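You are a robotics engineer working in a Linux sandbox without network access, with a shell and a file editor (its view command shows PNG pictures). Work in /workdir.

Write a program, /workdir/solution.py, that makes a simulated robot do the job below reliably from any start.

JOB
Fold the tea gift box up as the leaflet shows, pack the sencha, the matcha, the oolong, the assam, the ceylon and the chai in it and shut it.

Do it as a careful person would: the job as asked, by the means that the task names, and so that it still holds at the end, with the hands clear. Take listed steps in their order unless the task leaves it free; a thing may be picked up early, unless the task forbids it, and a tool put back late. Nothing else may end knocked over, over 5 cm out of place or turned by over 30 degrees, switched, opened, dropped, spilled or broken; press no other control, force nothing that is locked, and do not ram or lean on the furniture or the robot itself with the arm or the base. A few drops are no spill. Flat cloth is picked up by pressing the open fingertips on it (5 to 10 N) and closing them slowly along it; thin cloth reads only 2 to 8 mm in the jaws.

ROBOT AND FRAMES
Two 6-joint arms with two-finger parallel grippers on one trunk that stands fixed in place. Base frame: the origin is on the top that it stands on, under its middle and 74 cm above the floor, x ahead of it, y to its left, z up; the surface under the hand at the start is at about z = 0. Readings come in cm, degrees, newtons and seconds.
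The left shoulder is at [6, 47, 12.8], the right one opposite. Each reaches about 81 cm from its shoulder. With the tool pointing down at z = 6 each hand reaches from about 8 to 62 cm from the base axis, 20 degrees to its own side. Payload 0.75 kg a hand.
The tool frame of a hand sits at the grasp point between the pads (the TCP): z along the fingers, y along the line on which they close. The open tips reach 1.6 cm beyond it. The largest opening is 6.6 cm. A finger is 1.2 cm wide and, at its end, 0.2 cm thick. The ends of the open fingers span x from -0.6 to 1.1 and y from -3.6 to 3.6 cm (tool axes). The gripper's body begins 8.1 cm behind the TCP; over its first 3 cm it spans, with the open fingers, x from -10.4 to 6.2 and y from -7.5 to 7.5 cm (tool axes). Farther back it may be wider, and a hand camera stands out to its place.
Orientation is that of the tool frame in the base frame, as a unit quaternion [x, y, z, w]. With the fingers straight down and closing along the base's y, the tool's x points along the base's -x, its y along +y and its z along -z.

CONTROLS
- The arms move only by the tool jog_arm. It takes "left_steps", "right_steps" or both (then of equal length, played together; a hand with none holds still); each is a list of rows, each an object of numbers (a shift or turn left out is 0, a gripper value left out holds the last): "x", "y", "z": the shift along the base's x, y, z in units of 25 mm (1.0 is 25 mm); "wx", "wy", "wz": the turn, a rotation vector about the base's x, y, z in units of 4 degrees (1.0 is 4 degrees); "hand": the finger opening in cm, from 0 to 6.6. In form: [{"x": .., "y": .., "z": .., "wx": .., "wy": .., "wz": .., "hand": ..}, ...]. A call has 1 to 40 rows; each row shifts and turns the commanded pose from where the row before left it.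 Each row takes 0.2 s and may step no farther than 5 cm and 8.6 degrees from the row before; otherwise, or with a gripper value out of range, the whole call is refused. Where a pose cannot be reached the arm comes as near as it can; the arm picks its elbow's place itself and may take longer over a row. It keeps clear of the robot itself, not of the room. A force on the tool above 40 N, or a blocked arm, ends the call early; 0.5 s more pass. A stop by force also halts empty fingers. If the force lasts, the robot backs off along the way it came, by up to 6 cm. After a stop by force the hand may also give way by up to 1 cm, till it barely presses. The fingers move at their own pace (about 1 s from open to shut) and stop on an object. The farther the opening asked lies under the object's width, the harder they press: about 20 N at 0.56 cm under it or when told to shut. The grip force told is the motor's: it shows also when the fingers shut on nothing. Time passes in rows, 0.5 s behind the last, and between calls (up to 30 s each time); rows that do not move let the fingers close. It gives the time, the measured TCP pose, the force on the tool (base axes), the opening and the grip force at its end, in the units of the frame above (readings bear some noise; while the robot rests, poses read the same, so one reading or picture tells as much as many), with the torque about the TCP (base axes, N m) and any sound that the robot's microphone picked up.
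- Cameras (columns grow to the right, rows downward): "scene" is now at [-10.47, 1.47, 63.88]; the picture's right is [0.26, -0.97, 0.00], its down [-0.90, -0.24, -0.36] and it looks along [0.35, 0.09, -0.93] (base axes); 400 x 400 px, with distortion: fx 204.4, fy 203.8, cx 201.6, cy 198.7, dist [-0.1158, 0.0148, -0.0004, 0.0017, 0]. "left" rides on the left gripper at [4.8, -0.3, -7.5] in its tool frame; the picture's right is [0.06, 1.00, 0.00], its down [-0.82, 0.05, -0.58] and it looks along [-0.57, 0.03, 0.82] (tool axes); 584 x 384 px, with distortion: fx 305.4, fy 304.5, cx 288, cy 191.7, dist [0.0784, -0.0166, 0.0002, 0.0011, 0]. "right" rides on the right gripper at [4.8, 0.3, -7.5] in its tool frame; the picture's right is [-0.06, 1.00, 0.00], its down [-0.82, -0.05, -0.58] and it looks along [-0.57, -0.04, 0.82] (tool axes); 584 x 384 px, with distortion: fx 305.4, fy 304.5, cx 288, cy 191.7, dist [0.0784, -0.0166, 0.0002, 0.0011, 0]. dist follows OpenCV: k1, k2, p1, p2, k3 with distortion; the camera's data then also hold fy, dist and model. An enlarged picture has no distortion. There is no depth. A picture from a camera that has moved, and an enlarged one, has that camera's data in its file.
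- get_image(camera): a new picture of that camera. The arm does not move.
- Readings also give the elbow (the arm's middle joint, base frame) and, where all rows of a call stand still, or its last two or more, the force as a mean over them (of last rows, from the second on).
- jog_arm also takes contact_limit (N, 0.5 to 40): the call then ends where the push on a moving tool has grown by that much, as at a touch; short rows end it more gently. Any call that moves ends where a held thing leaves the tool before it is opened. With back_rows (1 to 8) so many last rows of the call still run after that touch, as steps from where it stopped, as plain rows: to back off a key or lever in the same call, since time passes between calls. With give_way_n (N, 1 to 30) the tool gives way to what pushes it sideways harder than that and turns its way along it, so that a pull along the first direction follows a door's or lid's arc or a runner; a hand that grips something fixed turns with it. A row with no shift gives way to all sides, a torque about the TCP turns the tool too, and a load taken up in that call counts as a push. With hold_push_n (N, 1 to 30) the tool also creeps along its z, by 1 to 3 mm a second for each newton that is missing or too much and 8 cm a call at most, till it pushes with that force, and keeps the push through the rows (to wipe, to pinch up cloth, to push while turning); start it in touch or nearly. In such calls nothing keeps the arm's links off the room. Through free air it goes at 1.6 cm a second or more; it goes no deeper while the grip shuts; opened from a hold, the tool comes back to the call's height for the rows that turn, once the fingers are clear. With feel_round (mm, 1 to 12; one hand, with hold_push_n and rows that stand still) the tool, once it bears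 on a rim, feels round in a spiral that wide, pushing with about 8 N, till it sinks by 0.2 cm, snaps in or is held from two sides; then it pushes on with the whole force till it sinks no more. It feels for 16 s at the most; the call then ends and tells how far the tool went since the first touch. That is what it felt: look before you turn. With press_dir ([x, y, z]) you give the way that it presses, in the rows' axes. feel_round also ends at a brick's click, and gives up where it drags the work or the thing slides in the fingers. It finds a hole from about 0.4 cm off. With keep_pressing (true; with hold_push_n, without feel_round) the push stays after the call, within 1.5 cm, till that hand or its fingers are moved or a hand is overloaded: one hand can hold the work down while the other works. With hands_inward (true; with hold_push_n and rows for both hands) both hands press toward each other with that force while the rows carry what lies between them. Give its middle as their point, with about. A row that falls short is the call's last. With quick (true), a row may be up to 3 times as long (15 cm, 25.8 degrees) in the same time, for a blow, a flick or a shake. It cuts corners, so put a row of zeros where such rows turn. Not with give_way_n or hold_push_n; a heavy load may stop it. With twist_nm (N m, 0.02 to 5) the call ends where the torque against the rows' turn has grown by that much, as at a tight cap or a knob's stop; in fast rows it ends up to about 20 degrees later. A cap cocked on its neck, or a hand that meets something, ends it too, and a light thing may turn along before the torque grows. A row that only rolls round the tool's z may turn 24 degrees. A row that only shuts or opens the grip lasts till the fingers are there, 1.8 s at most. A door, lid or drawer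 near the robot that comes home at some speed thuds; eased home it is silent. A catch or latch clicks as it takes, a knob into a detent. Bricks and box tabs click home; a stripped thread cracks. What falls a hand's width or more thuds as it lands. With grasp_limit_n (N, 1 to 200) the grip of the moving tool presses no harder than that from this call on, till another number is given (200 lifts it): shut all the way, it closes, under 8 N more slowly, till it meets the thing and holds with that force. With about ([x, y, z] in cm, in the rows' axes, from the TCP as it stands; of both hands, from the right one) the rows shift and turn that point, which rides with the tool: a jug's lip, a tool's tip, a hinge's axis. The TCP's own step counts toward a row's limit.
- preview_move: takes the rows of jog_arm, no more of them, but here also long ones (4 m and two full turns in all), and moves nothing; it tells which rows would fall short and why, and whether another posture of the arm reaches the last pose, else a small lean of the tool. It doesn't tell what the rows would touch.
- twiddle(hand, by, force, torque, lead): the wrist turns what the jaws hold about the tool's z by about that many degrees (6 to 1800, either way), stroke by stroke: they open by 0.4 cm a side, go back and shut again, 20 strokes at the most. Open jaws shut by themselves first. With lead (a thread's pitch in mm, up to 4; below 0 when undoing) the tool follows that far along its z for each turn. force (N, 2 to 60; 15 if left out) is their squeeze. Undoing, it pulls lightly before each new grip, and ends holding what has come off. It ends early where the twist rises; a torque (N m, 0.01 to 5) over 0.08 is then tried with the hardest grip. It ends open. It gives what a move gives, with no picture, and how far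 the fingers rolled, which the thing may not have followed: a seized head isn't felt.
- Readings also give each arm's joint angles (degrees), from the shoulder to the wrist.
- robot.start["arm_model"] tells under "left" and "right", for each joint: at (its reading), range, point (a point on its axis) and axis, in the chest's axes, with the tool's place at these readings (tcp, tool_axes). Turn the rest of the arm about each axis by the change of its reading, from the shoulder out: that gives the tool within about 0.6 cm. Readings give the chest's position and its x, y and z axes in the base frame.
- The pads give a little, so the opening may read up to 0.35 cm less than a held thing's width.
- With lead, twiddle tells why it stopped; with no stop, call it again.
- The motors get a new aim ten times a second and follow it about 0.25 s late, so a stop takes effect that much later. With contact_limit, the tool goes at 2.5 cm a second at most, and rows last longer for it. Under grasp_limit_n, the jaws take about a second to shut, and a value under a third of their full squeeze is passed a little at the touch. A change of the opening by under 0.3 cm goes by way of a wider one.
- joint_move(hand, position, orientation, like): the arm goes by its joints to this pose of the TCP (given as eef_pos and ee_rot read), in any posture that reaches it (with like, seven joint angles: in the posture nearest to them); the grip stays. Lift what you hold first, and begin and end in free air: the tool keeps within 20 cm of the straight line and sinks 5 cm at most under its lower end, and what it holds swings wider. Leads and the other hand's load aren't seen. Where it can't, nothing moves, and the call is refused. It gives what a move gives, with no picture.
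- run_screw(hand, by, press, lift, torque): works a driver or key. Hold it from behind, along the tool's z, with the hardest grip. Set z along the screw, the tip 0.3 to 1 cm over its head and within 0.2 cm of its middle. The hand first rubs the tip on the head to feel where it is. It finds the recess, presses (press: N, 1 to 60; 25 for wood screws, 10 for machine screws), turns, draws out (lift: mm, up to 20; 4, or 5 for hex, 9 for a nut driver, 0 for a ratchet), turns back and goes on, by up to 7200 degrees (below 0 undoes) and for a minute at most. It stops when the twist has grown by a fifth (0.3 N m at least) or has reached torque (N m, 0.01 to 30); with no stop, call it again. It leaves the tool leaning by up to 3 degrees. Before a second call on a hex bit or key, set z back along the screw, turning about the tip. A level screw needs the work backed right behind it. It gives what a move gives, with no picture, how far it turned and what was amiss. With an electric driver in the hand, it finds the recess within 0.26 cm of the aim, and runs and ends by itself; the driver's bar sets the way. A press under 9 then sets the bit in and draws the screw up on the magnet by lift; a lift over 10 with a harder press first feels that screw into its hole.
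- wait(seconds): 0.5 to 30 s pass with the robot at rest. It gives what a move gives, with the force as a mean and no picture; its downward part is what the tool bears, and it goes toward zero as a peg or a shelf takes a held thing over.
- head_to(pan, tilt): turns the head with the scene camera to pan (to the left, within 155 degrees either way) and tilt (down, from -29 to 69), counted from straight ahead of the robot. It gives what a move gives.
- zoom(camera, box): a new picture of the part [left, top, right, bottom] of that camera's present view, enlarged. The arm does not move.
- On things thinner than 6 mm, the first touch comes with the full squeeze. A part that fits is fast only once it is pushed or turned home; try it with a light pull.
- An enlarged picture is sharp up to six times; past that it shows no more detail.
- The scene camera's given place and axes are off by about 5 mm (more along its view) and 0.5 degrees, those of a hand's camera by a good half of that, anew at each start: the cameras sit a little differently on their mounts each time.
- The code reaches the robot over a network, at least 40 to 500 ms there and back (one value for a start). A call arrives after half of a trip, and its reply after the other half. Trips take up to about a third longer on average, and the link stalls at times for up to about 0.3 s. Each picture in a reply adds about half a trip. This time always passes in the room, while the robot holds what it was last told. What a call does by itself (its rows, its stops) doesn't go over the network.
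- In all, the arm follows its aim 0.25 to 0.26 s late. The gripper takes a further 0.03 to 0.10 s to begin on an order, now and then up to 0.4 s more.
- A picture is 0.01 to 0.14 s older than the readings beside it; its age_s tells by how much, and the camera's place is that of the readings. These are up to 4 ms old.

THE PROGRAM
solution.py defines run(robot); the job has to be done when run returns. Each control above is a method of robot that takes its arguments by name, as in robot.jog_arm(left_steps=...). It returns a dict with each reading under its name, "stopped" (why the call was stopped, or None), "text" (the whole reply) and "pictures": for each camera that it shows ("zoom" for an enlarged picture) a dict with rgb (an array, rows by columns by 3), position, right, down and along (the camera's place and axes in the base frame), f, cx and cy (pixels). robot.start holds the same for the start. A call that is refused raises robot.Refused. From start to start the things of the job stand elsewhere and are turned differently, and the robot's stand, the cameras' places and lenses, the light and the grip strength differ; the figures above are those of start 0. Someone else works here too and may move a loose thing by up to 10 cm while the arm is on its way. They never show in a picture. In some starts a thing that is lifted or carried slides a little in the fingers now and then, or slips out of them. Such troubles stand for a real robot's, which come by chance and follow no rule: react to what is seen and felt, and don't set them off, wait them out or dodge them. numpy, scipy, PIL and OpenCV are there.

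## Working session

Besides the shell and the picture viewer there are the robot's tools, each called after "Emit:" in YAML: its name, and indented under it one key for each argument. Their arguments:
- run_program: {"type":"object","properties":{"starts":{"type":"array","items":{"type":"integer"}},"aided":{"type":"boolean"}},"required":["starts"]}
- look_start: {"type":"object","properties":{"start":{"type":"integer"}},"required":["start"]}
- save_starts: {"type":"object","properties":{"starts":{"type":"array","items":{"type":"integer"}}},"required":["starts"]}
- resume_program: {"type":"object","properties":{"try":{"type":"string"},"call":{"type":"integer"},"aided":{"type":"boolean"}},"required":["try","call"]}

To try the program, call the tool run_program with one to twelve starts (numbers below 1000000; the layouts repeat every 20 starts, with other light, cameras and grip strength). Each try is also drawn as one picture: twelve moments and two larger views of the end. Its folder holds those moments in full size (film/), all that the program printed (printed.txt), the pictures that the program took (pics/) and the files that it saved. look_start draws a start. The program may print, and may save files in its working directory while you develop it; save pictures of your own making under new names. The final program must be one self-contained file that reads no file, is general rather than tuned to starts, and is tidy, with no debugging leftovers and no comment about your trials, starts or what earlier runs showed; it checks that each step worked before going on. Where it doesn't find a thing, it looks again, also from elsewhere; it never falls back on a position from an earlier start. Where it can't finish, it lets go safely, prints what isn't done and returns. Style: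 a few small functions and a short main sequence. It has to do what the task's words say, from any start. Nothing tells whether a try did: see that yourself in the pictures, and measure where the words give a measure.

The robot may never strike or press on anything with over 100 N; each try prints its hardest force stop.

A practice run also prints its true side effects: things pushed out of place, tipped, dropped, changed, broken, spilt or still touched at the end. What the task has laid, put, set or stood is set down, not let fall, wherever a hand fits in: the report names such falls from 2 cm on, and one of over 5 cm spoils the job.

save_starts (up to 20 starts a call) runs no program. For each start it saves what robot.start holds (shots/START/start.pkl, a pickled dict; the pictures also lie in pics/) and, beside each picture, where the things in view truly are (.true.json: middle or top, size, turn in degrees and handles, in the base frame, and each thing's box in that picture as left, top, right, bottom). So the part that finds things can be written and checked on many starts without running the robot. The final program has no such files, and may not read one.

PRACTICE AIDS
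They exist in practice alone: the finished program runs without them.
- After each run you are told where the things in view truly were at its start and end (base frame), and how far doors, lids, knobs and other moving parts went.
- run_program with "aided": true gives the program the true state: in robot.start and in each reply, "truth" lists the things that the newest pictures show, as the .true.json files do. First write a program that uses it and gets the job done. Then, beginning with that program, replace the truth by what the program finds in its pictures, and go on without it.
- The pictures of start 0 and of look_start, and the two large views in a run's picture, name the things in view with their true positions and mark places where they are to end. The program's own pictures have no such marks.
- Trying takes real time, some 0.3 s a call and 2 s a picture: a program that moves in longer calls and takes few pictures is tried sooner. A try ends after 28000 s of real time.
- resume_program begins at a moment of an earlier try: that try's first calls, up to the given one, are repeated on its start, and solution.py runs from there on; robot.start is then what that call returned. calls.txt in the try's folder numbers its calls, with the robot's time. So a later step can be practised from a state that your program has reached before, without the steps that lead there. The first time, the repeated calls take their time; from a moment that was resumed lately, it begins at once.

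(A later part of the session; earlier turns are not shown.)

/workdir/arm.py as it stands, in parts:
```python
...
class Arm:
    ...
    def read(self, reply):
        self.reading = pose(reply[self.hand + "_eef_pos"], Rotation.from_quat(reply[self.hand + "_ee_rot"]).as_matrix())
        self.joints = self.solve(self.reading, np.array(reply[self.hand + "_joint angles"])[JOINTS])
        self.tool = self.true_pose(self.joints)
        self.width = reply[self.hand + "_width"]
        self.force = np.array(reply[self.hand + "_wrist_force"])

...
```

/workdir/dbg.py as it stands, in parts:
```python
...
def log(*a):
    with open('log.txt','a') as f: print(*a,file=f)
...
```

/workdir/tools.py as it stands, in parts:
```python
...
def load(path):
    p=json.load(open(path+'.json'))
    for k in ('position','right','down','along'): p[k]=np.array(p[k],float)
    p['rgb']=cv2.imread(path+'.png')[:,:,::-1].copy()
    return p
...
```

```bash
cd /workdir && for s in 0 4 9 11 13 17 19 2; do echo "s$s: $(sed -n '/== lift_ear/,/== straighten/p' runs/060_start$s/log.txt | grep -E '^#(14|15|16|18|19|21|22) ' | sed -E 's/^#[0-9]+ ([0-9]+s)? *//; s/ \| off.*//; s/stray.*//; s/cal left \([0-9, ]+\) shift/c/; s/ w3.2//; s/look \([0-9, ]+\)/L/' | tr '\n' ';' | cut -c1-420)"; done; python3 - <<'EOF'
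import pickle,glob,re
S={'left side':'LS','right side':'RS','left front ear':'LFE','right front ear':'RFE','left back ear':'LBE','right back ear':'RBE','left wing':'LW','right wing':'RW'}
rows={}
for s in (0,4,9,11,13,17,19,2):
    V=pickle.load(open(f'runs/060_start{s}/views.pkl','rb')); steps=[(int(m[2]),m[1]) for m in re.finditer(r'== (\w+ ?\w*) #(\d+)',open(f'runs/060_start{s}/log.txt').read()) if 'back_off' not in m[1]]
    for v in V:
        if v.get('moved')==.7 and v.get('asked'):
            st=[n for k,n in steps if k<v['n']][-1]
            rows.setdefault(st,[]).append(f'{s}:'+'/'.join(f"{v['true'][k]:.0f}" if k in v['seen'] else '?' for k in v['asked']))
            rows[st+' ']=['/'.join(S.get(k,k) for k in v['asked'])]
for k,v in rows.items():
    if not k.endswith(' '): print(k,rows[k+' '][0],' '.join(v))
EOF
```

```text
s0: c -0.2,0.0,0.0,-0.1,0.1,-0.0 ;l 9.0,9.0,1.2 e 0.1,-0.0,0.1 F -3,14,6 | ;l 7.9,8.4,4.4 e 0.0,-0.3,0.1 F 13,9,7 | x=16.4 y=12.2 yaw=-1 LBE=34 LS=11;L ;l 10.9,12.9,2.4 e -0.1,-0.1,-0.2 F 5,-1,-2 | ;l 5.9,10.9,1.3 e 0.9,0.2,0.1 F 10,2,1 | LBE=31 LS=4;l 2.4,9.7,8.7 e -0.0,-0.1,0.2 F -1,-1,-5 | x=14.9 y=11.4 yaw=9 LBE=17 LS=40;
s4: c -0.1,-0.0,0.1,-0.1,-0.1,0.1 ;l 9.1,9.6,1.1 e 0.2,0.6,-0.0 F 6,11,14 | ;l 7.2,8.8,4.2 e -0.7,-0.4,-0.3 F 11,7,3 | x=16.7 y=12.4 yaw=-8 LBE=36 LS=7;L ;l 11.1,13.1,2.5 e 0.1,0.1,-0.2 F 1,-1,2 | ;l 6.0,11.0,1.3 e 1.0,0.3,0.0 F 12,0,1 | LBE=31 LS=3;l 2.6,9.8,8.6 e 0.2,0.1,0.1 F 0,0,-4 | x=15.1 y=11.8 yaw=2 LBE=16 LS=39;
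s9: c -0.1,0.1,0.0,0.1,0.1,-0.1 ;l 9.1,9.0,1.2 e 0.1,-0.1,0.1 F -2,18,12 | ;l 7.8,8.3,4.5 e -0.1,-0.4,0.1 F 12,7,6 | y=7.1 yaw=4 LBE=34 LS=13;L ;l 11.1,13.0,2.5 e 0.1,0.0,-0.2 F 3,-1,0 | ;l 6.1,10.8,1.3 e 1.1,0.1,0.1 F 10,-1,1 | LBE=29 LS=4;l 2.5,9.7,8.5 e 0.1,-0.0,0.0 F -0,-1,-5 | x=15.6 y=6.9 yaw=8 LBE=14 LS=46;
s11: c -0.1,0.0,0.1,-0.2,0.1,-0.0 ;l 9.0,9.0,1.2 e 0.0,-0.0,0.1 F -4,16,7 | ;l 7.6,8.6,4.2 e -0.2,-0.1,-0.1 F 14,8,7 | x=17.2 y=3.6 yaw=-7 LBE=34 LS=9;L ;l 10.9,13.0,2.3 e -0.1,-0.0,-0.3 F 7,-2,-2 | ;l 5.9,11.1,1.3 e 0.9,0.4,0.1 F 9,-1,-0 | LBE=27 LS=4;l 2.5,9.7,8.5 e 0.0,0.0,-0.0 F -1,-1,-4 | x=16.7 yaw=-4 LBE=13 LS=42;
s13: c -0.1,0.0,-0.0,-0.0,0.0,-0.0 ;l 9.1,9.1,1.2 e 0.1,0.0,0.0 F -1,12,6 | ;l 3.9,6.3,4.0 e -4.0,-2.4,-0.4 F 2,-3,-1 | x=16.3 LBE=8;L ;l 11.0,13.0,2.3 e 0.0,-0.0,-0.3 F 6,-3,-3 | ;l 5.9,11.0,1.3 e 0.9,0.3,0.0 F 11,-1,1 | LBE=25 LS=5;l 2.4,9.8,8.5 e 0.0,0.1,0.0 F -0,-0,-5 | yaw=-6 LS=42 LBE=10;
s17: c -0.1,0.2,0.0,-0.0,-0.0,-0.1 ;l 9.0,9.1,1.2 e 0.0,0.0,0.1 F -0,15,8 | ;l 7.7,8.6,4.2 e -0.1,-0.1,-0.1 F 9,10,4 | y=2.8 LBE=34 LS=8;L ;l 10.9,12.9,2.5 e -0.1,-0.1,-0.2 F 7,-4,-3 | ;l 6.2,10.8,1.3 e 1.2,0.1,0.1 F 10,-1,-0 | LBE=29 LS=4;l 2.4,9.7,8.4 e 0.0,0.0,-0.0 F -1,1,-5 | x=16.1 y=2.5 yaw=10 LBE=14 LS=44;
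s19: c -0.1,-0.0,0.1,0.1,-0.2,0.1 ;l 9.1,9.0,1.3 e 0.2,-0.0,0.2 F -2,13,10 | ;l 7.9,8.5,4.7 e 0.0,-0.2,0.2 F 15,8,6 | y=11.8 LBE=37 LS=10;L ;l 11.0,13.1,2.4 e 0.0,0.1,-0.2 F 6,-1,-3 | ;l 5.9,10.9,1.4 e 0.9,0.2,0.1 F 9,1,-2 | LBE=31 LS=4;l 2.5,9.6,8.6 e 0.1,-0.1,0.1 F 0,-1,-4 | x=15.5 y=11.2 yaw=9 LBE=15 LS=45;
s2: c -0.1,0.2,-0.1,0.1,0.2,-0.1 ;l 8.9,9.1,1.2 e -0.0,0.0,0.1 F -1,14,10 | ;l 4.3,7.0,3.9 e -3.5,-1.8,-0.4 F 3,-4,-1 | x=16.4 y=5.0 yaw=0 LBE=8;L ;l 9.1,9.4,2.0 e -0.2,-0.1,-0.1 F -0,-1,2 | ;l 8.9,8.9,1.2 e -0.1,-0.1,0.0 F -3,14,7 | ;l 4.8,6.7,3.9 e -3.0,-1.8,-0.4 F 5,-6,-3 | LBE=96;
lift_ear left LS/LBE 0:13 0:40/17 4:13 4:39/16 9:12 9:46/14 11:12 11:42/13 13:8 13:42/10 17:12 17:44/14 19:14 19:45/15 2:8 2:44 2:6/77
straighten_ear left LBE/LS 0:2/44 4:2/44 9:2/46 11:2/45 13:-1/45 17:2/46 19:2/46 2:21/46 2:12/47 2:9/47
fold_side left LS/LFE/LBE 0:81/?/-31 4:78/?/-9 9:81/?/-31 11:79/?/-23 13:79/?/-21 17:79/?/-22 19:77/?/-10 2:65/?/5 2:79/?/-8
seesaw right RS 0:22 0:22 4:22 4:22 9:21 9:21 11:22 11:22 13:22 13:22 17:21 17:21 19:22 19:22 2:21 2:21
fold_side right RS/RFE/RBE 0:76/?/-9 4:77/?/-11 9:76/?/-7 11:77/?/-10 13:76/?/-9 17:76/?/-7 19:77/?/-11 2:75/?/-4
fold_front_ear right RFE/RS 0:?/? 4:?/? 9:?/? 11:?/? 13:?/? 17:?/? 19:?/? 2:?/?
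fold_front_ear left LFE/LS 0:?/? 4:?/? 9:?/? 11:?/? 13:?/? 17:?/? 19:?/? 2:?/?
raise_front left front/rim 0:?/? 4:84/0 9:88/-2 11:?/? 13:?/? 17:?/? 19:90/-4 2:?/?
roll_front left front/rim/inner 0:52/56/35 4:83/4/4 9:78/3/2 13:88/89/55 17:50/55/36 17:50/55/33 17:50/55/34 19:82/3/2
lock_front left front/rim/inner 11:89/87/92 2:?/84/95
sweep_back_ear right RBE 11:? 13:? 13:? 13:? 2:?
sweep_back_ear left LBE 11:94 2:94
raise_back right back/lid 11:38/0 2:38/0
fold_flap left flap/back 11:?/14 2:?/16
fold_wing right RW/back 11:84/15 2:86/16
fold_wing left LW/back 11:85/16 2:82/17
shut_lid right lid/back/flap 11:49/?/87 11:50/51/87 11:85/86/? 2:22/47/89 2:?/?/89
wedge_side left LS/LBE 2:44/79
```

```bash
cd /workdir; ls; wc -l base.py vis.py find.py tins.py arm.py job.py dbg.py e2.py; cat mk.sh; cat e2.py
```

```text
__pycache__
arm.py
base.py
cal.pkl
dbg.py
e1.py
e2.py
e3.py
e4.py
fake.py
find.py
finger.pkl
job.py
lab.py
log.txt
mk.sh
mont.py
old
pics
runs
sec.py
shots
solution.py
start0
summ.py
tins.py
tools.py
vis.py
   50 base.py
  220 vis.py
   21 find.py
   42 tins.py
  267 arm.py
  573 job.py
  128 dbg.py
    2 e2.py
 1303 total
#!/bin/bash
# mk.sh [-r RUN CALL] 'python statements for main(st)' : build a dev solution.py (optionally with a resumed state)
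cd /workdir
if [ "$1" = "-r" ]; then R=$2; C=$3; shift 3; fi
cat base.py vis.py find.py tins.py arm.py job.py dbg.py > solution.py
if [ -f "$1" ]; then cat "$1" >> solution.py; else printf 'def main(st):\n    %s\n' "$1" >> solution.py; fi
if [ -n "$R" ]; then python3 - <<PY >> solution.py
import pickle,base64,glob
d=pickle.load(open(sorted(glob.glob('/workdir/runs/$R*/snaps.pkl'),key=len)[0],'rb'))
print('STATE=',repr(($C,base64.b64encode(d[$C]).decode())))
PY
fi
python3 -m py_compile solution.py
def main(st):
    get_ready(st); fold_sides(st); fold_front(st); fold_back(st); pack_tins(st); shut_box(st)
```

```bash
cd /workdir; cat base.py vis.py
```

```text
import re
from collections import namedtuple

import cv2
import numpy as np
from scipy.linalg import block_diag
from scipy.ndimage import gaussian_filter1d, map_coordinates, maximum_filter1d
from scipy.optimize import least_squares, linear_sum_assignment
from scipy.spatial.transform import Rotation

SIDE = {"left": 1, "right": -1}
UP = np.array([0.0, 0.0, 1.0])

# ---------------------------------------------------------------- geometry


def unit(v):
    return np.asarray(v, float) / np.linalg.norm(v)


def turn(axis, degrees):
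    return cv2.Rodrigues(unit(axis) * np.radians(degrees))[0]


def pose(position, axes=np.eye(3)):
    frame = np.eye(4)
    frame[:3, :3], frame[:3, 3] = axes, position
    return frame


def turn_about(point, axis, degrees):
    axes = turn(axis, degrees)
    return pose(point - axes @ point, axes)


def carry(frame, points):
    return np.asarray(points, float) @ frame[:3, :3].T + frame[:3, 3]


def nudge(six, pivot):
    """A shift (cm) and a turn (rotation vector, degrees) about the pivot."""
    axes = cv2.Rodrigues(np.radians(six[3:]))[0]
    return pose(six[:3] + pivot - axes @ pivot, axes)


def between(start, end):
    """The shift and turn that take one pose to another."""
    return np.r_[end[:3, 3] - start[:3, 3], Rotation.from_matrix(end[:3, :3] @ start[:3, :3].T).as_rotvec(degrees=True)]


# ---------------------------------------------------------------- the box

CARD = 0.3


def mirrored(half):
    """The whole outline of a panel from its left half."""
    return half + [(x, -y) for x, y in half[::-1]]


def box_panels():
    """name: (parent, point on the crease, its axis, outline in the flat blank).

    Box axes: x toward the lid, y to the left. The outline's closing edge is the crease."""
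    fore, aft = (0, 1, 0), (0, -1, 0)
    panels = {
        "floor": (None, (0, 0), fore, mirrored([(-6.65, 8.15), (6.65, 8.15)])),
        "front": ("floor", (-6.65, 0), fore, mirrored([(-6.65, 8.15), (-11.15, 8.15)])),
        "rim": ("front", (-11.15, 0), fore, mirrored([(-11.15, 7.75), (-11.8, 7.75)])),
        "inner": ("rim", (-11.8, 0), fore, mirrored(
            [(-11.8, 7.75), (-15.95, 7.45), (-15.95, 6.15), (-16.25, 5.95), (-16.25, 2.8), (-15.95, 2.6)])),
        "back": ("floor", (6.65, 0), aft, mirrored([(6.65, 8.07), (11.15, 8.07)])),
        "lid": ("back", (11.15, 0), aft, mirrored([(11.15, 7.7), (23.4, 7.7)])),
        "flap": ("lid", (23.4, 0), aft, mirrored([(23.4, 7.1), (27.0, 6.0)])),
    }
    pairs = {
        "side": ("floor", (0, 8.15), None, [(-6.3, 8.15), (-6.3, 12.5), (6.3, 12.5), (6.3, 8.15)]),
        "front ear": ("side", (-6.3, 0), fore,
                      [(-6.3, 8.35), (-12.05, 8.35), (-12.05, 11.3), (-10.1, 12.35), (-6.3, 12.35)]),
        "back ear": ("side", (6.3, 0), aft, [(6.3, 8.35), (11.45, 8.35), (11.45, 11.35), (9.6, 12.35), (6.3, 12.35)]),
        "wing": ("lid", (0, 7.7), None, [(11.65, 7.7), (11.9, 8.45), (12.4, 9.2), (13.3, 10.0), (14.45, 10.7),
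                                         (15.75, 11.3), (21.25, 11.3), (22.6, 7.7)]),
    }
    for hand, s in SIDE.items():
        for name, (parent, (x, y), axis, outline) in pairs.items():
            parent = f"{hand} side" if parent == "side" else parent
            panels[f"{hand} {name}"] = (parent, (x, s * y), axis or (s, 0, 0), [(u, s * v) for u, v in outline])
    return panels


PANELS = box_panels()
NAMES = list(PANELS)
SLOTS = [[(-6.13, s * 2.6), (-6.13, s * 6.2), (-5.68, s * 6.2), (-5.68, s * 2.6)] for s in (1, -1)]


def panel_frames(state):
    """Where each panel is: 4x4 maps from the flat blank to the table."""
    frames = {}
    for name, (parent, point, axis, _) in PANELS.items():
        if parent is None:
            frames[name] = pose([state["x"], state["y"], 0], turn(UP, state["yaw"]))
        else:
            frames[name] = frames[parent] @ turn_about([*point, CARD / 2], axis, state[name])
    return frames


def inside(outline, xy):
    """Which of the points lie in the polygon."""
    a = np.array(outline, float)
    b = np.roll(a, -1, 0)
    x, y = xy[:, :1], xy[:, 1:2]
    cross = a[:, 0] + (y - a[:, 1]) * (b[:, 0] - a[:, 0]) / (b[:, 1] - a[:, 1] + 1e-12)
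    return (((a[:, 1] > y) != (b[:, 1] > y)) & (x < cross)).sum(1) % 2 == 1


def cut_edges(gap=0.35):
    """Points along the cut edges of the blank: their panel, place and outward direction."""
    found = []
    rings = [(name, PANELS[name][3]) for name in NAMES] + [("floor", slot) for slot in SLOTS]
    for name, ring in rings:
        for a, b in zip(np.array(ring), np.roll(ring, -1, 0)):
            count = max(1, int(np.linalg.norm(b - a) / gap))
            found += [(NAMES.index(name), a + (b - a) * (k + 0.5) / count, s * unit([b[1] - a[1], a[0] - b[0]]))
                      for k in range(count) for s in (1, -1)]
    panel, point, out = map(np.array, zip(*found))

    def on_card(xy):
        return np.any([inside(PANELS[n][3], xy) for n in NAMES], 0) & ~np.any([inside(s, xy) for s in SLOTS], 0)

    keep = on_card(point - 0.05 * out) & ~on_card(point + 0.05 * out)
    return panel[keep], point[keep], out[keep]


EDGE_PANEL, EDGE_POINT, EDGE_OUT = cut_edges()

# ---------------------------------------------------------------- seeing


class View:
    """A picture with its camera; `place` maps the camera's axes to the table."""

    def __init__(self, picture, shift=np.eye(4)):
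        self.rgb = picture["rgb"]
        axes = Rotation.from_matrix(np.column_stack([picture[k] for k in ("right", "down", "along")])).as_matrix()
        self.place = shift @ pose(picture["position"], axes)
        self.lens = np.array([[picture["f"], 0, picture["cx"]], [0, picture.get("fy", picture["f"]), picture["cy"]],
                              [0, 0, 1]], float)
        self.dist = np.array(picture.get("dist", np.zeros(5)), float)
        grey = cv2.GaussianBlur(self.rgb.astype(np.float32) @ np.float32([0.2, 0.35, 0.45]), (0, 0), 0.7)
        self.light = grey / np.percentile(grey, 95)
        dark = cv2.morphologyEx((self.light < 0.2).astype(np.uint8), cv2.MORPH_OPEN, np.ones((9, 9), np.uint8))
        self.clear = cv2.erode(1 - dark, np.ones((7, 7), np.uint8), borderValue=0).astype(np.float32)

    def pixels(self, points, place=None):
        p = carry(np.linalg.inv(self.place if place is None else place), points)
        xy = np.clip(p[..., :2] / np.maximum(p[..., 2:], 0.1), -1.6, 1.6)
        x, y, r2 = xy[..., 0], xy[..., 1], (xy ** 2).sum(-1)
        k1, k2, p1, p2, k3 = self.dist
        scale = 1 + r2 * (k1 + r2 * (k2 + r2 * k3))
        bent = np.stack([x * scale + 2 * p1 * x * y + p2 * (r2 + 2 * x * x),
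                         y * scale + p1 * (r2 + 2 * y * y) + 2 * p2 * x * y], -1)
        return bent * np.diag(self.lens)[:2] + self.lens[:2, 2]

    def on_plane(self, pixels, height):
        xy = cv2.undistortPoints(np.array(pixels, float).reshape(-1, 1, 2), self.lens, self.dist)[:, 0]
        rays = np.column_stack([xy, np.ones(len(xy))]) @ self.place[:3, :3].T
        return self.place[:3, 3] + rays * (height - self.place[2, 3]) / rays[:, 2:]


def sample(image, pixels):
    return map_coordinates(image, [pixels[..., 1], pixels[..., 0]], order=1, cval=0.0)


def visible_edges(state, eye):
    """The cut edges that the box doesn't hide from the eye: their numbers, and which face shows."""
    frames = panel_frames(state)
    stack = np.array([frames[n] for n in NAMES])
    eyes = np.array([carry(np.linalg.inv(f), eye) for f in stack])
    level = np.where(eyes[EDGE_PANEL, 2] > CARD / 2, CARD, 0.0)
    flat = np.column_stack([EDGE_POINT, level])
    points = np.einsum("nij,nj->ni", stack[EDGE_PANEL, :3, :3], flat) + stack[EDGE_PANEL, :3, 3]
    seen = np.abs(eyes[EDGE_PANEL, 2] - level) > 0.08 * np.linalg.norm(points - eye, axis=1)
    seen &= (EDGE_PANEL != NAMES.index("flap")) | (EDGE_POINT[:, 0] < 25.5) | (points[:, 2] > 2)  # under the leaflet
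    for k, name in enumerate(NAMES):
        local = carry(np.linalg.inv(stack[k]), points)
        for face in (0, CARD):
            share = (face - local[:, 2]) / (eyes[k, 2] - local[:, 2] + 1e-9)
            hit = local + share[:, None] * (eyes[k] - local)
            seen &= ~((share > 0.004) & (share < 1) & (EDGE_PANEL != k) & inside(PANELS[name][3], hit))
    return np.flatnonzero(seen), level[seen]


def edge_pixels(view, state, place, which, level):
    """Where these edge points show in the view, and the outward direction there."""
    frames = panel_frames(state)
    stack = np.array([frames[n] for n in NAMES])[EDGE_PANEL[which]]
    along = EDGE_OUT[which] @ [[0, 1], [-1, 0]]
    flat = np.stack([np.column_stack([EDGE_POINT[which] + 0.1 * d, level]) for d in (0, along, EDGE_OUT[which])])
    at, on, out = view.pixels(np.einsum("nij,knj->kni", stack[:, :3, :3], flat) + stack[:, :3, 3], place)
    normal = (on - at) @ [[0, 1], [-1, 0]]
    normal /= np.linalg.norm(normal, axis=1, keepdims=True) + 1e-9
    return at, normal * np.sign(((out - at) * normal).sum(1, keepdims=True))


def edge_strength(view, at, normal, reach):
    """How sharply the picture turns darker outward, pixel by pixel along each normal."""
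    steps = np.arange(-reach - 1, reach + 2)
    path = at[:, None] + steps[None, :, None] * normal[:, None]
    light, clear = sample(view.light, path), sample(view.clear, path)
    drop = (light[:, :-2] - light[:, 2:]) / (light[:, :-2] + light[:, 2:] + 0.25)
    return drop * (clear[:, 1:-1] > 0.99), clear[:, reach + 1] > 0.99


def fit_box(view, state, loose, spread=None, pivot=None):
    """Lays the box's cut edges on the picture.

    `loose` tells how far each named value of the state may be off, `spread` (6x6) how far the camera may be
    shifted and turned (cm, degrees) about `pivot`. Gives the state, the camera's correction, the share of the
    edges that were found, and the values' covariance."""
    keys = list(loose)
    pivot = view.place[:3, 3] if pivot is None else pivot
    root = block_diag(np.linalg.cholesky(np.eye(6) * 1e-8 if spread is None else spread), *loose.values())

    def unpack(z):
        v = root @ z
        return {**state, **{k: state[k] + d for k, d in zip(keys, v[6:])}}, nudge(v[:6], pivot)

    def linearised(z):
        now, shift = unpack(z)
        edges = visible_edges(now, (shift @ view.place)[:3, 3])
        at, normal = edge_pixels(view, now, shift @ view.place, *edges)
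        half = np.array(view.light.shape[::-1]) / 2
        near = (np.abs(at - half) < half + 60).all(1)
        slopes = []
        for step in np.eye(len(z)) * 0.01:
            now, shift = unpack(z + step)
            slopes.append(((edge_pixels(view, now, shift @ view.place, *edges)[0] - at) * normal).sum(1) / 0.01)
        return at[near], normal[near], np.array(slopes).T[near]

    def search(z, scale):
        at, normal, slopes = linearised(z)
        reach = int(np.clip(2.5 * scale * np.percentile(np.linalg.norm(slopes, axis=1), 80), 4, 60))
        drop = np.clip(edge_strength(view, at, normal, reach)[0], 0, 0.12)
        drop = gaussian_filter1d(maximum_filter1d(drop, 1 + 2 * (reach // 12), axis=1), 0.7 + reach / 20, axis=1)
        tries = np.random.default_rng(0).normal(size=(4000, len(z))) * scale
        offsets = np.clip(np.rint(tries @ slopes.T).astype(int), -reach, reach) + reach
        score = drop[np.arange(len(at)), offsets].sum(1) - 0.05 * ((z + tries) ** 2).sum(1)
        return z + tries[np.argsort(-score)[:4]]

    def polish(z):
        for reach in (12, 8, 5, 3, 3):
            at, normal, slopes = linearised(z)
            drop, clear = edge_strength(view, at, normal, reach)
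            steps = np.arange(-reach, reach + 1)
            best = np.clip((np.minimum(drop, 0.1 + 0.2 * drop) * (1 - 0.4 * np.abs(steps) / reach)).argmax(1), 1, 2 * reach - 1)
            a, b, c = (drop[np.arange(len(at)), best + k] for k in (-1, 0, 1))
            off = steps[best] + np.clip((a - c) / (2 * (a - 2 * b + c) - 1e-9), -1, 1)
            move = np.zeros(len(z))
            for _ in range(6):
                weight = (b > 0.025) / (1 + ((off - slopes @ move) / max(0.8, reach / 4)) ** 2) ** 2 / 4
                info = slopes.T @ (slopes * weight[:, None]) + np.eye(len(z))
                move = np.linalg.solve(info, slopes.T @ (weight * off) - z)
            z = z + move
        found = (b > 0.025) & (np.abs(off - slopes @ move) < 1.2)
        return found.sum() - 0.3 * (clear & ~found).sum() - z @ z / 2, z, found.sum(), clear.sum(), info

    zero = np.zeros(len(root))
    starts = [zero] + [search(z, 0.3)[0] for z in search(zero, 1.0)]
    _, z, found, shown, info = max(map(polish, starts), key=lambda result: result[0])
    return (*unpack(z), (int(found), int(shown)), root @ np.linalg.inv(info) @ root.T)
```

```bash
cd /workdir; cat arm.py
```

```text
# ---------------------------------------------------------------- the arms

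JOINTS = [0, 1, 3, 4, 5, 6]  # the third of the seven readings is no joint
LAG = np.array([0.2, 0.55, 0.55, 0.4, 0.45, 0.25])  # degrees that friction keeps each joint behind its aim
STIFFNESS = np.array([1.2, 4.5, 4.5, 2.0, 3.0, 1.0])  # N m per degree
PLAY = np.diag([0.08, 0.08, 0.08, 0.4, 0.4, 0.3]) ** 2  # how far the hand strays from its calibration
TIP = np.array([0.39, 0.0, 1.56])  # the middle of the shut fingers' end, in the tool frame
OPEN = 6.6
MAST_BERTH = 12.0  # how far a passing hand keeps from the trunk

# A stretch of a hand's way: the tool's true pose at its end, its push there (N), cm a row, the jaws' opening.
Leg = namedtuple("Leg", "pose push step width", defaults=(np.zeros(3), 4.0, None))


class Failure(Exception):
    """A step of the job can't be done."""


def finger_edges(width):
    """Points on the fingers' outlines as the hand camera sees them, the edges' directions and the finger's side."""
    lines = [((0.88, 0, 1.55), (-0.1, 0, 1.57)), ((-0.1, 0, 1.57), (-1.6, 0.41, -2.5)),
             ((1.49, 1.51, -1.5), (0.88, 0.2, 1.55))]
    rows = [(((1 - t) * a + t * b + (0, width / 2, 0)) * (1, s, 1), (b - a) * (1, s, 1), s)
            for s in (1, -1) for a, b in np.array(lines) for t in np.linspace(0.15, 0.85, 10)]
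    return map(np.array, zip(*rows))


def camera_mount(view, tool, width):
    """The hand camera's place in the tool frame, found from where the fingers show."""
    mount = np.linalg.inv(tool) @ view.place
    points, along, side = finger_edges(width)
    shift = np.zeros(3)
    for reach in (25, 10, 4):
        at, on, *moved = (view.pixels(points + d, pose(shift) @ mount) for d in (0, 0.01 * along, *(-0.01 * np.eye(3))))
        normal = (on - at) @ [[0, 1], [-1, 0]] * side[:, None]
        normal /= np.linalg.norm(normal, axis=1, keepdims=True)
        steps = np.arange(-reach, reach + 1)
        light = sample(view.light, at[:, None] + steps[None, :, None] * normal[:, None])
        rise = np.maximum(np.diff(light), 0) * (light[:, :-1] < 0.5)
        peak = rise * (np.abs(np.arange(2 * reach) - rise.argmax(1)[:, None]) <= 2)
        off = peak @ (steps[:-1] + 0.5) / (peak.sum(1) + 1e-9)
        slopes = np.stack([((m - at) * normal).sum(1) / 0.01 for m in moved], 1)
        good = peak.sum(1) > 0.1
        shift += least_squares(lambda d: np.r_[(slopes @ d - off)[good], (shift + d) / 0.3], np.zeros(3), loss="cauchy").x
    return pose(shift) @ mount


class Arm:
    """One arm: where its hand truly is, and which aims take it along a way."""

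    def __init__(self, hand, start):
        self.hand, self.side = hand, SIDE[hand]
        model = start["arm_model"][hand]
        self.zero, self.range, self.axes, self.points = (
            np.array(model[k], float)[JOINTS] for k in ("at", "range", "axis", "point"))
        self.points += start["chest position"]
        self.range[2, 0] = 15  # the elbow is never quite stretched
        self.home = pose(np.add(model["tcp"], start["chest position"]),
                         Rotation.from_matrix(np.transpose(model["tool_axes"])).as_matrix())
        self.bias = np.zeros(9)  # of the six joints and of the arm's foot
        self.bias_spread = np.diag([1.2, 1.2, 1.2, 2.5, 2, 2.5, 0.9, 0.9, 0.3]) ** 2
        self.stray = np.zeros(6)
        self.sag = np.array([0, -0.5, -0.45, 0, -0.15, 0])  # degrees that its weight takes each joint off its aim
        self.read(start)
        self.restart()
        self.mount = camera_mount(View(start["pictures"][hand]), self.reading, self.width)

    def chain(self, joints):
        """The tool's pose at these joint angles, and how each joint shifts and turns it (per degree)."""
        frame, axes, points = np.eye(4), [], []
        for axis, point, angle in zip(self.axes, self.points, joints - self.zero):
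            axes.append(frame[:3, :3] @ axis)
            points.append(carry(frame, point))
            frame = frame @ turn_about(point, axis, angle)
        tool = frame @ self.home
        return tool, np.hstack([np.radians(np.cross(axes, tool[:3, 3] - points)), axes]).T

    def solve(self, target, joints):
        """The joint angles near the given ones that put the tool at the target."""
        weight = np.array([1, 1, 1, 0.3, 0.3, 0.3])
        for _ in range(40):
            tool, slopes = self.chain(joints)
            miss, slopes = between(tool, target) * weight, slopes * weight[:, None]
            if np.abs(miss).max() < 0.004:
                break
            step = np.linalg.solve(slopes.T @ slopes + 2e-4 * np.eye(6), slopes.T @ miss)
            joints = np.clip(joints + step / max(1, np.abs(step).max() / 15), *self.range.T)
        return joints

    def true_pose(self, joints):
        tool = pose(self.bias[6:]) @ self.chain(joints + self.bias[:6])[0]
        return nudge(self.stray, tool[:3, 3]) @ tool

    def joints_for(self, target, joints):
        target = pose(-self.bias[6:]) @ nudge(-self.stray, target[:3, 3]) @ target
        return self.solve(target, joints + self.bias[:6]) - self.bias[:6]

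    def read(self, reply):
        self.reading = pose(reply[self.hand + "_eef_pos"], Rotation.from_quat(reply[self.hand + "_ee_rot"]).as_matrix())
        self.joints = self.solve(self.reading, np.array(reply[self.hand + "_joint angles"])[JOINTS])
        self.tool = self.true_pose(self.joints)
        self.width = reply[self.hand + "_width"]
        self.force = np.array(reply[self.hand + "_wrist_force"])

    def row(self, leg):
        """The row that takes the tool to the end of a short leg, in spite of friction."""
        wish = self.joints_for(leg.pose, self.wish)
        lean = np.degrees(self.chain(wish)[1][:3].T @ leg.push) / 100 / STIFFNESS
        self.drag = np.clip(self.drag + (wish + lean - self.wish - self.lean) / 0.12, -1, 1)
        self.wish, self.lean, self.goal, self.push = wish, lean, leg.pose, leg.push
        step = between(self.aim, self.chain(wish + lean + LAG * self.drag + self.sag)[0])
        step /= max(1, np.linalg.norm(step[:3]) / 4.9, np.linalg.norm(step[3:]) / 8.5)
        self.aim = nudge(step, self.aim[:3, 3]) @ self.aim
        row = dict(zip(("x", "y", "z", "wx", "wy", "wz"), (step / [2.5, 2.5, 2.5, 4, 4, 4]).tolist()))
        return row if leg.width is None else row | {"hand": float(leg.width)}

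    def divide(self, way):
        """The way in legs of one row each."""
        legs = [Leg(self.goal, self.push)]
        for leg in way:
            start, push = legs[-1][:2]
            span = between(start, leg.pose)
            count = max(np.linalg.norm(span[:3]) / leg.step, np.linalg.norm(span[3:]) / 7,
                        np.linalg.norm(leg.push - push) / 7, 0.01)
            legs += [leg._replace(pose=nudge(span * t, start[:3, 3]) @ start, push=push + t * (leg.push - push))
                     for t in np.linspace(0, 1, int(np.ceil(count)) + 1)[1:]]
        return legs[1:]

    def restart(self):
        """Goes on from where the arm stands."""
        self.aim, self.goal, self.wish = self.reading, self.tool, self.joints
        self.push, self.lean, self.drag = np.zeros(3), np.zeros(6), np.zeros(6)

    def learn_sag(self):
        """After a move through free air: aims off by what the joints fell short."""
        self.sag = np.clip(self.sag + 0.5 * np.clip(self.wish - self.joints, -0.6, 0.6), -1.5, 1.5)

    def tip(self, offset=0.0):
        return carry(self.tool, TIP + (0, offset, 0))


def hand_pose(tip, pointing, closing, offset=0.0):
    """The tool's pose with the fingers' end (or a point `offset` beside it) at `tip`."""
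    z = unit(pointing)
    y = unit(closing - z * np.dot(closing, z))
    axes = np.column_stack([np.cross(y, z), y, z])
    return pose(tip - axes @ (TIP + (0, offset, 0)), axes)


class Station:
    """The robot with its two arms, and what is known of the box."""

    def __init__(self, robot):
        self.robot = robot
        self.arms = {hand: Arm(hand, robot.start) for hand in SIDE}
        self.overview = View(robot.start["pictures"]["scene"])
        self.scene_shift = np.eye(4)
        self.clicks = 0
        self.box = {name: 0.0 for name in NAMES[1:]}

    def take(self, reply):
        self.clicks += str(reply.get("heard")).count("click")
        for arm in self.arms.values():
            arm.read(reply)
        return reply

    def frame(self, panel="floor", **angles):
        """Where a panel is, or where it would be with these creases folded so."""
        return panel_frames({**self.box, **angles})[panel]

    def spot(self, hand, x, y, z):
        """A point given in the box's axes, with y counted toward the hand's own side."""
        return carry(self.frame(), (x, SIDE[hand] * y, z))

    def finger(self, hand, tip, tilt, swing, twist=None, offset=0.0):
        """The hand's pose with its fingers' end at `tip`.

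        It leans by `tilt` toward its own side, turned by `swing` toward the lid. The jaws' line is turned
        by `twist` in the same way; `offset` picks a point on it, outward from the middle."""
        s = SIDE[hand]
        lean, jaws = (turn(UP, self.box["yaw"] - s * a)[:, 1] for a in (swing, swing if twist is None else twist))
        pointing = -UP * np.cos(np.radians(tilt)) - s * lean * np.sin(np.radians(tilt))
        return hand_pose(tip, pointing, jaws, s * offset)

    def over(self, hand, target, height=7.0, width=None):
        """A way up, across at that height and down to the target."""
        def raised(at):
            return pose(UP * max(0.0, height + 3.3 * abs(at[2, 1]) - carry(at, TIP)[2])) @ at

        if np.abs(between(self.arms[hand].goal, target)).max() < 1:
            return [Leg(target, width=width)]
        start, end = raised(self.arms[hand].goal), raised(target)
        half_way = nudge(between(start, end) / 2, start[:3, 3]) @ start
        if start[:3, 0] @ end[:3, 0] < -0.6:  # the wrist turns the way round that it can
            half_way = self.finger(hand, carry(half_way, TIP), 0, 0, 90)
        half_way[0, 3] = max(half_way[0, 3], np.sqrt(max(0, MAST_BERTH ** 2 - half_way[1, 3] ** 2)))
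        return [Leg(start), Leg(half_way), Leg(end, width=width), Leg(target, step=3)]

    def move(self, ways, free=False, laden=False):
        """Takes hands along their ways, side by side. With `free` they end in free air."""
        todo = {hand: self.arms[hand].divide(way) for hand, way in ways.items() if way}
        while todo:
            done = min(40, max(map(len, todo.values())))
            reply = self.take(self.robot.jog_arm(**{
                hand + "_steps": [*map(self.arms[hand].row, legs[:done]), *[{"x": 0}] * (done - len(legs))]
                for hand, legs in todo.items()}))
            if reply["stopped"] or "out of reach" in reply["text"]:
                holds = {hand: [Leg(arm.goal, arm.push)] for hand, arm in self.arms.items() if hand not in todo and arm.push.any()}
                for arm in self.arms.values():
                    arm.restart()
                if laden or "left the tool" not in reply["text"]:
                    raise Failure("a move was stopped")
                done = int(re.search(r"row (\d+)", reply["text"])[1])  # a finger only lost its touch with the card
                todo = {hand: legs[min(done, len(legs)) - 1:] for hand, legs in todo.items()} | holds
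            else:
                todo = {hand: legs[done:] for hand, legs in todo.items() if legs[done:]}
        for hand in ways if free else ():
            self.arms[hand].learn_sag()

    def settle(self, hand, within=0.12):
        """Corrects a hand that stands in free air till it is at its goal."""
        arm = self.arms[hand]
        for _ in range(2):
            if np.linalg.norm(arm.tool[:3, 3] - arm.goal[:3, 3]) > within:
                self.move({hand: [Leg(arm.goal)]}, free=True)

    def hand_view(self, hand):
        arm = self.arms[hand]
        view = View(self.robot.get_image(camera=hand)["pictures"][hand])
        view.place = arm.tool @ arm.mount
        return view

    def scene_view(self, points):
        """An enlarged picture of the part of the scene that holds these points."""
        pixels = self.overview.pixels(points, self.scene_shift @ self.overview.place)
        middle, half = (pixels.max(0) + pixels.min(0)) / 2, np.ptp(pixels, axis=0).max() / 2 + 6
        box = np.clip(np.r_[middle - half, middle + half], 0, np.tile(self.overview.light.shape[::-1], 2))
        return View(self.robot.zoom(camera="scene", box=box.astype(int).tolist())["pictures"]["zoom"], self.scene_shift)

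    def box_view(self):
        frames = panel_frames(self.box)
        return self.scene_view(np.vstack([carry(frames[n], np.pad(PANELS[n][3], ((0, 0), (0, 1)))) for n in NAMES]))

    def look(self, panels=(), moved=0.4):
        """Finds anew where the box lies and how far these panels are folded."""
        loose = {"x": moved, "y": moved, "yaw": 4 * moved, **{name: 10.0 for name in panels}}
        self.box, _, quality, _ = fit_box(self.box_view(), self.box, loose)
        return quality

    def calibrate(self, hand):
        """Learns from the blank in the hand's picture how the arm truly stands."""
        arm = self.arms[hand]
        arm.stray = np.zeros(6)
        view = self.hand_view(hand)
        view.place = arm.true_pose(arm.joints) @ arm.mount
        tool = arm.true_pose(arm.joints)
        slopes = np.hstack([arm.chain(arm.joints)[1], np.eye(6)[:, :3]])
        spread = slopes @ arm.bias_spread @ slopes.T + PLAY
        _, shift, quality, left = fit_box(view, self.box, {}, spread, tool[:3, 3])
        seen = shift @ tool
        gain = arm.bias_spread @ slopes.T @ np.linalg.inv(spread)
        arm.bias += gain @ between(tool, seen)
        arm.bias_spread -= gain @ (spread - left) @ gain.T
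        arm.stray = between(arm.true_pose(arm.joints), seen)
        arm.tool = seen
        arm.goal = arm.true_pose(arm.wish)
        return quality, between(tool, seen), arm.stray
```

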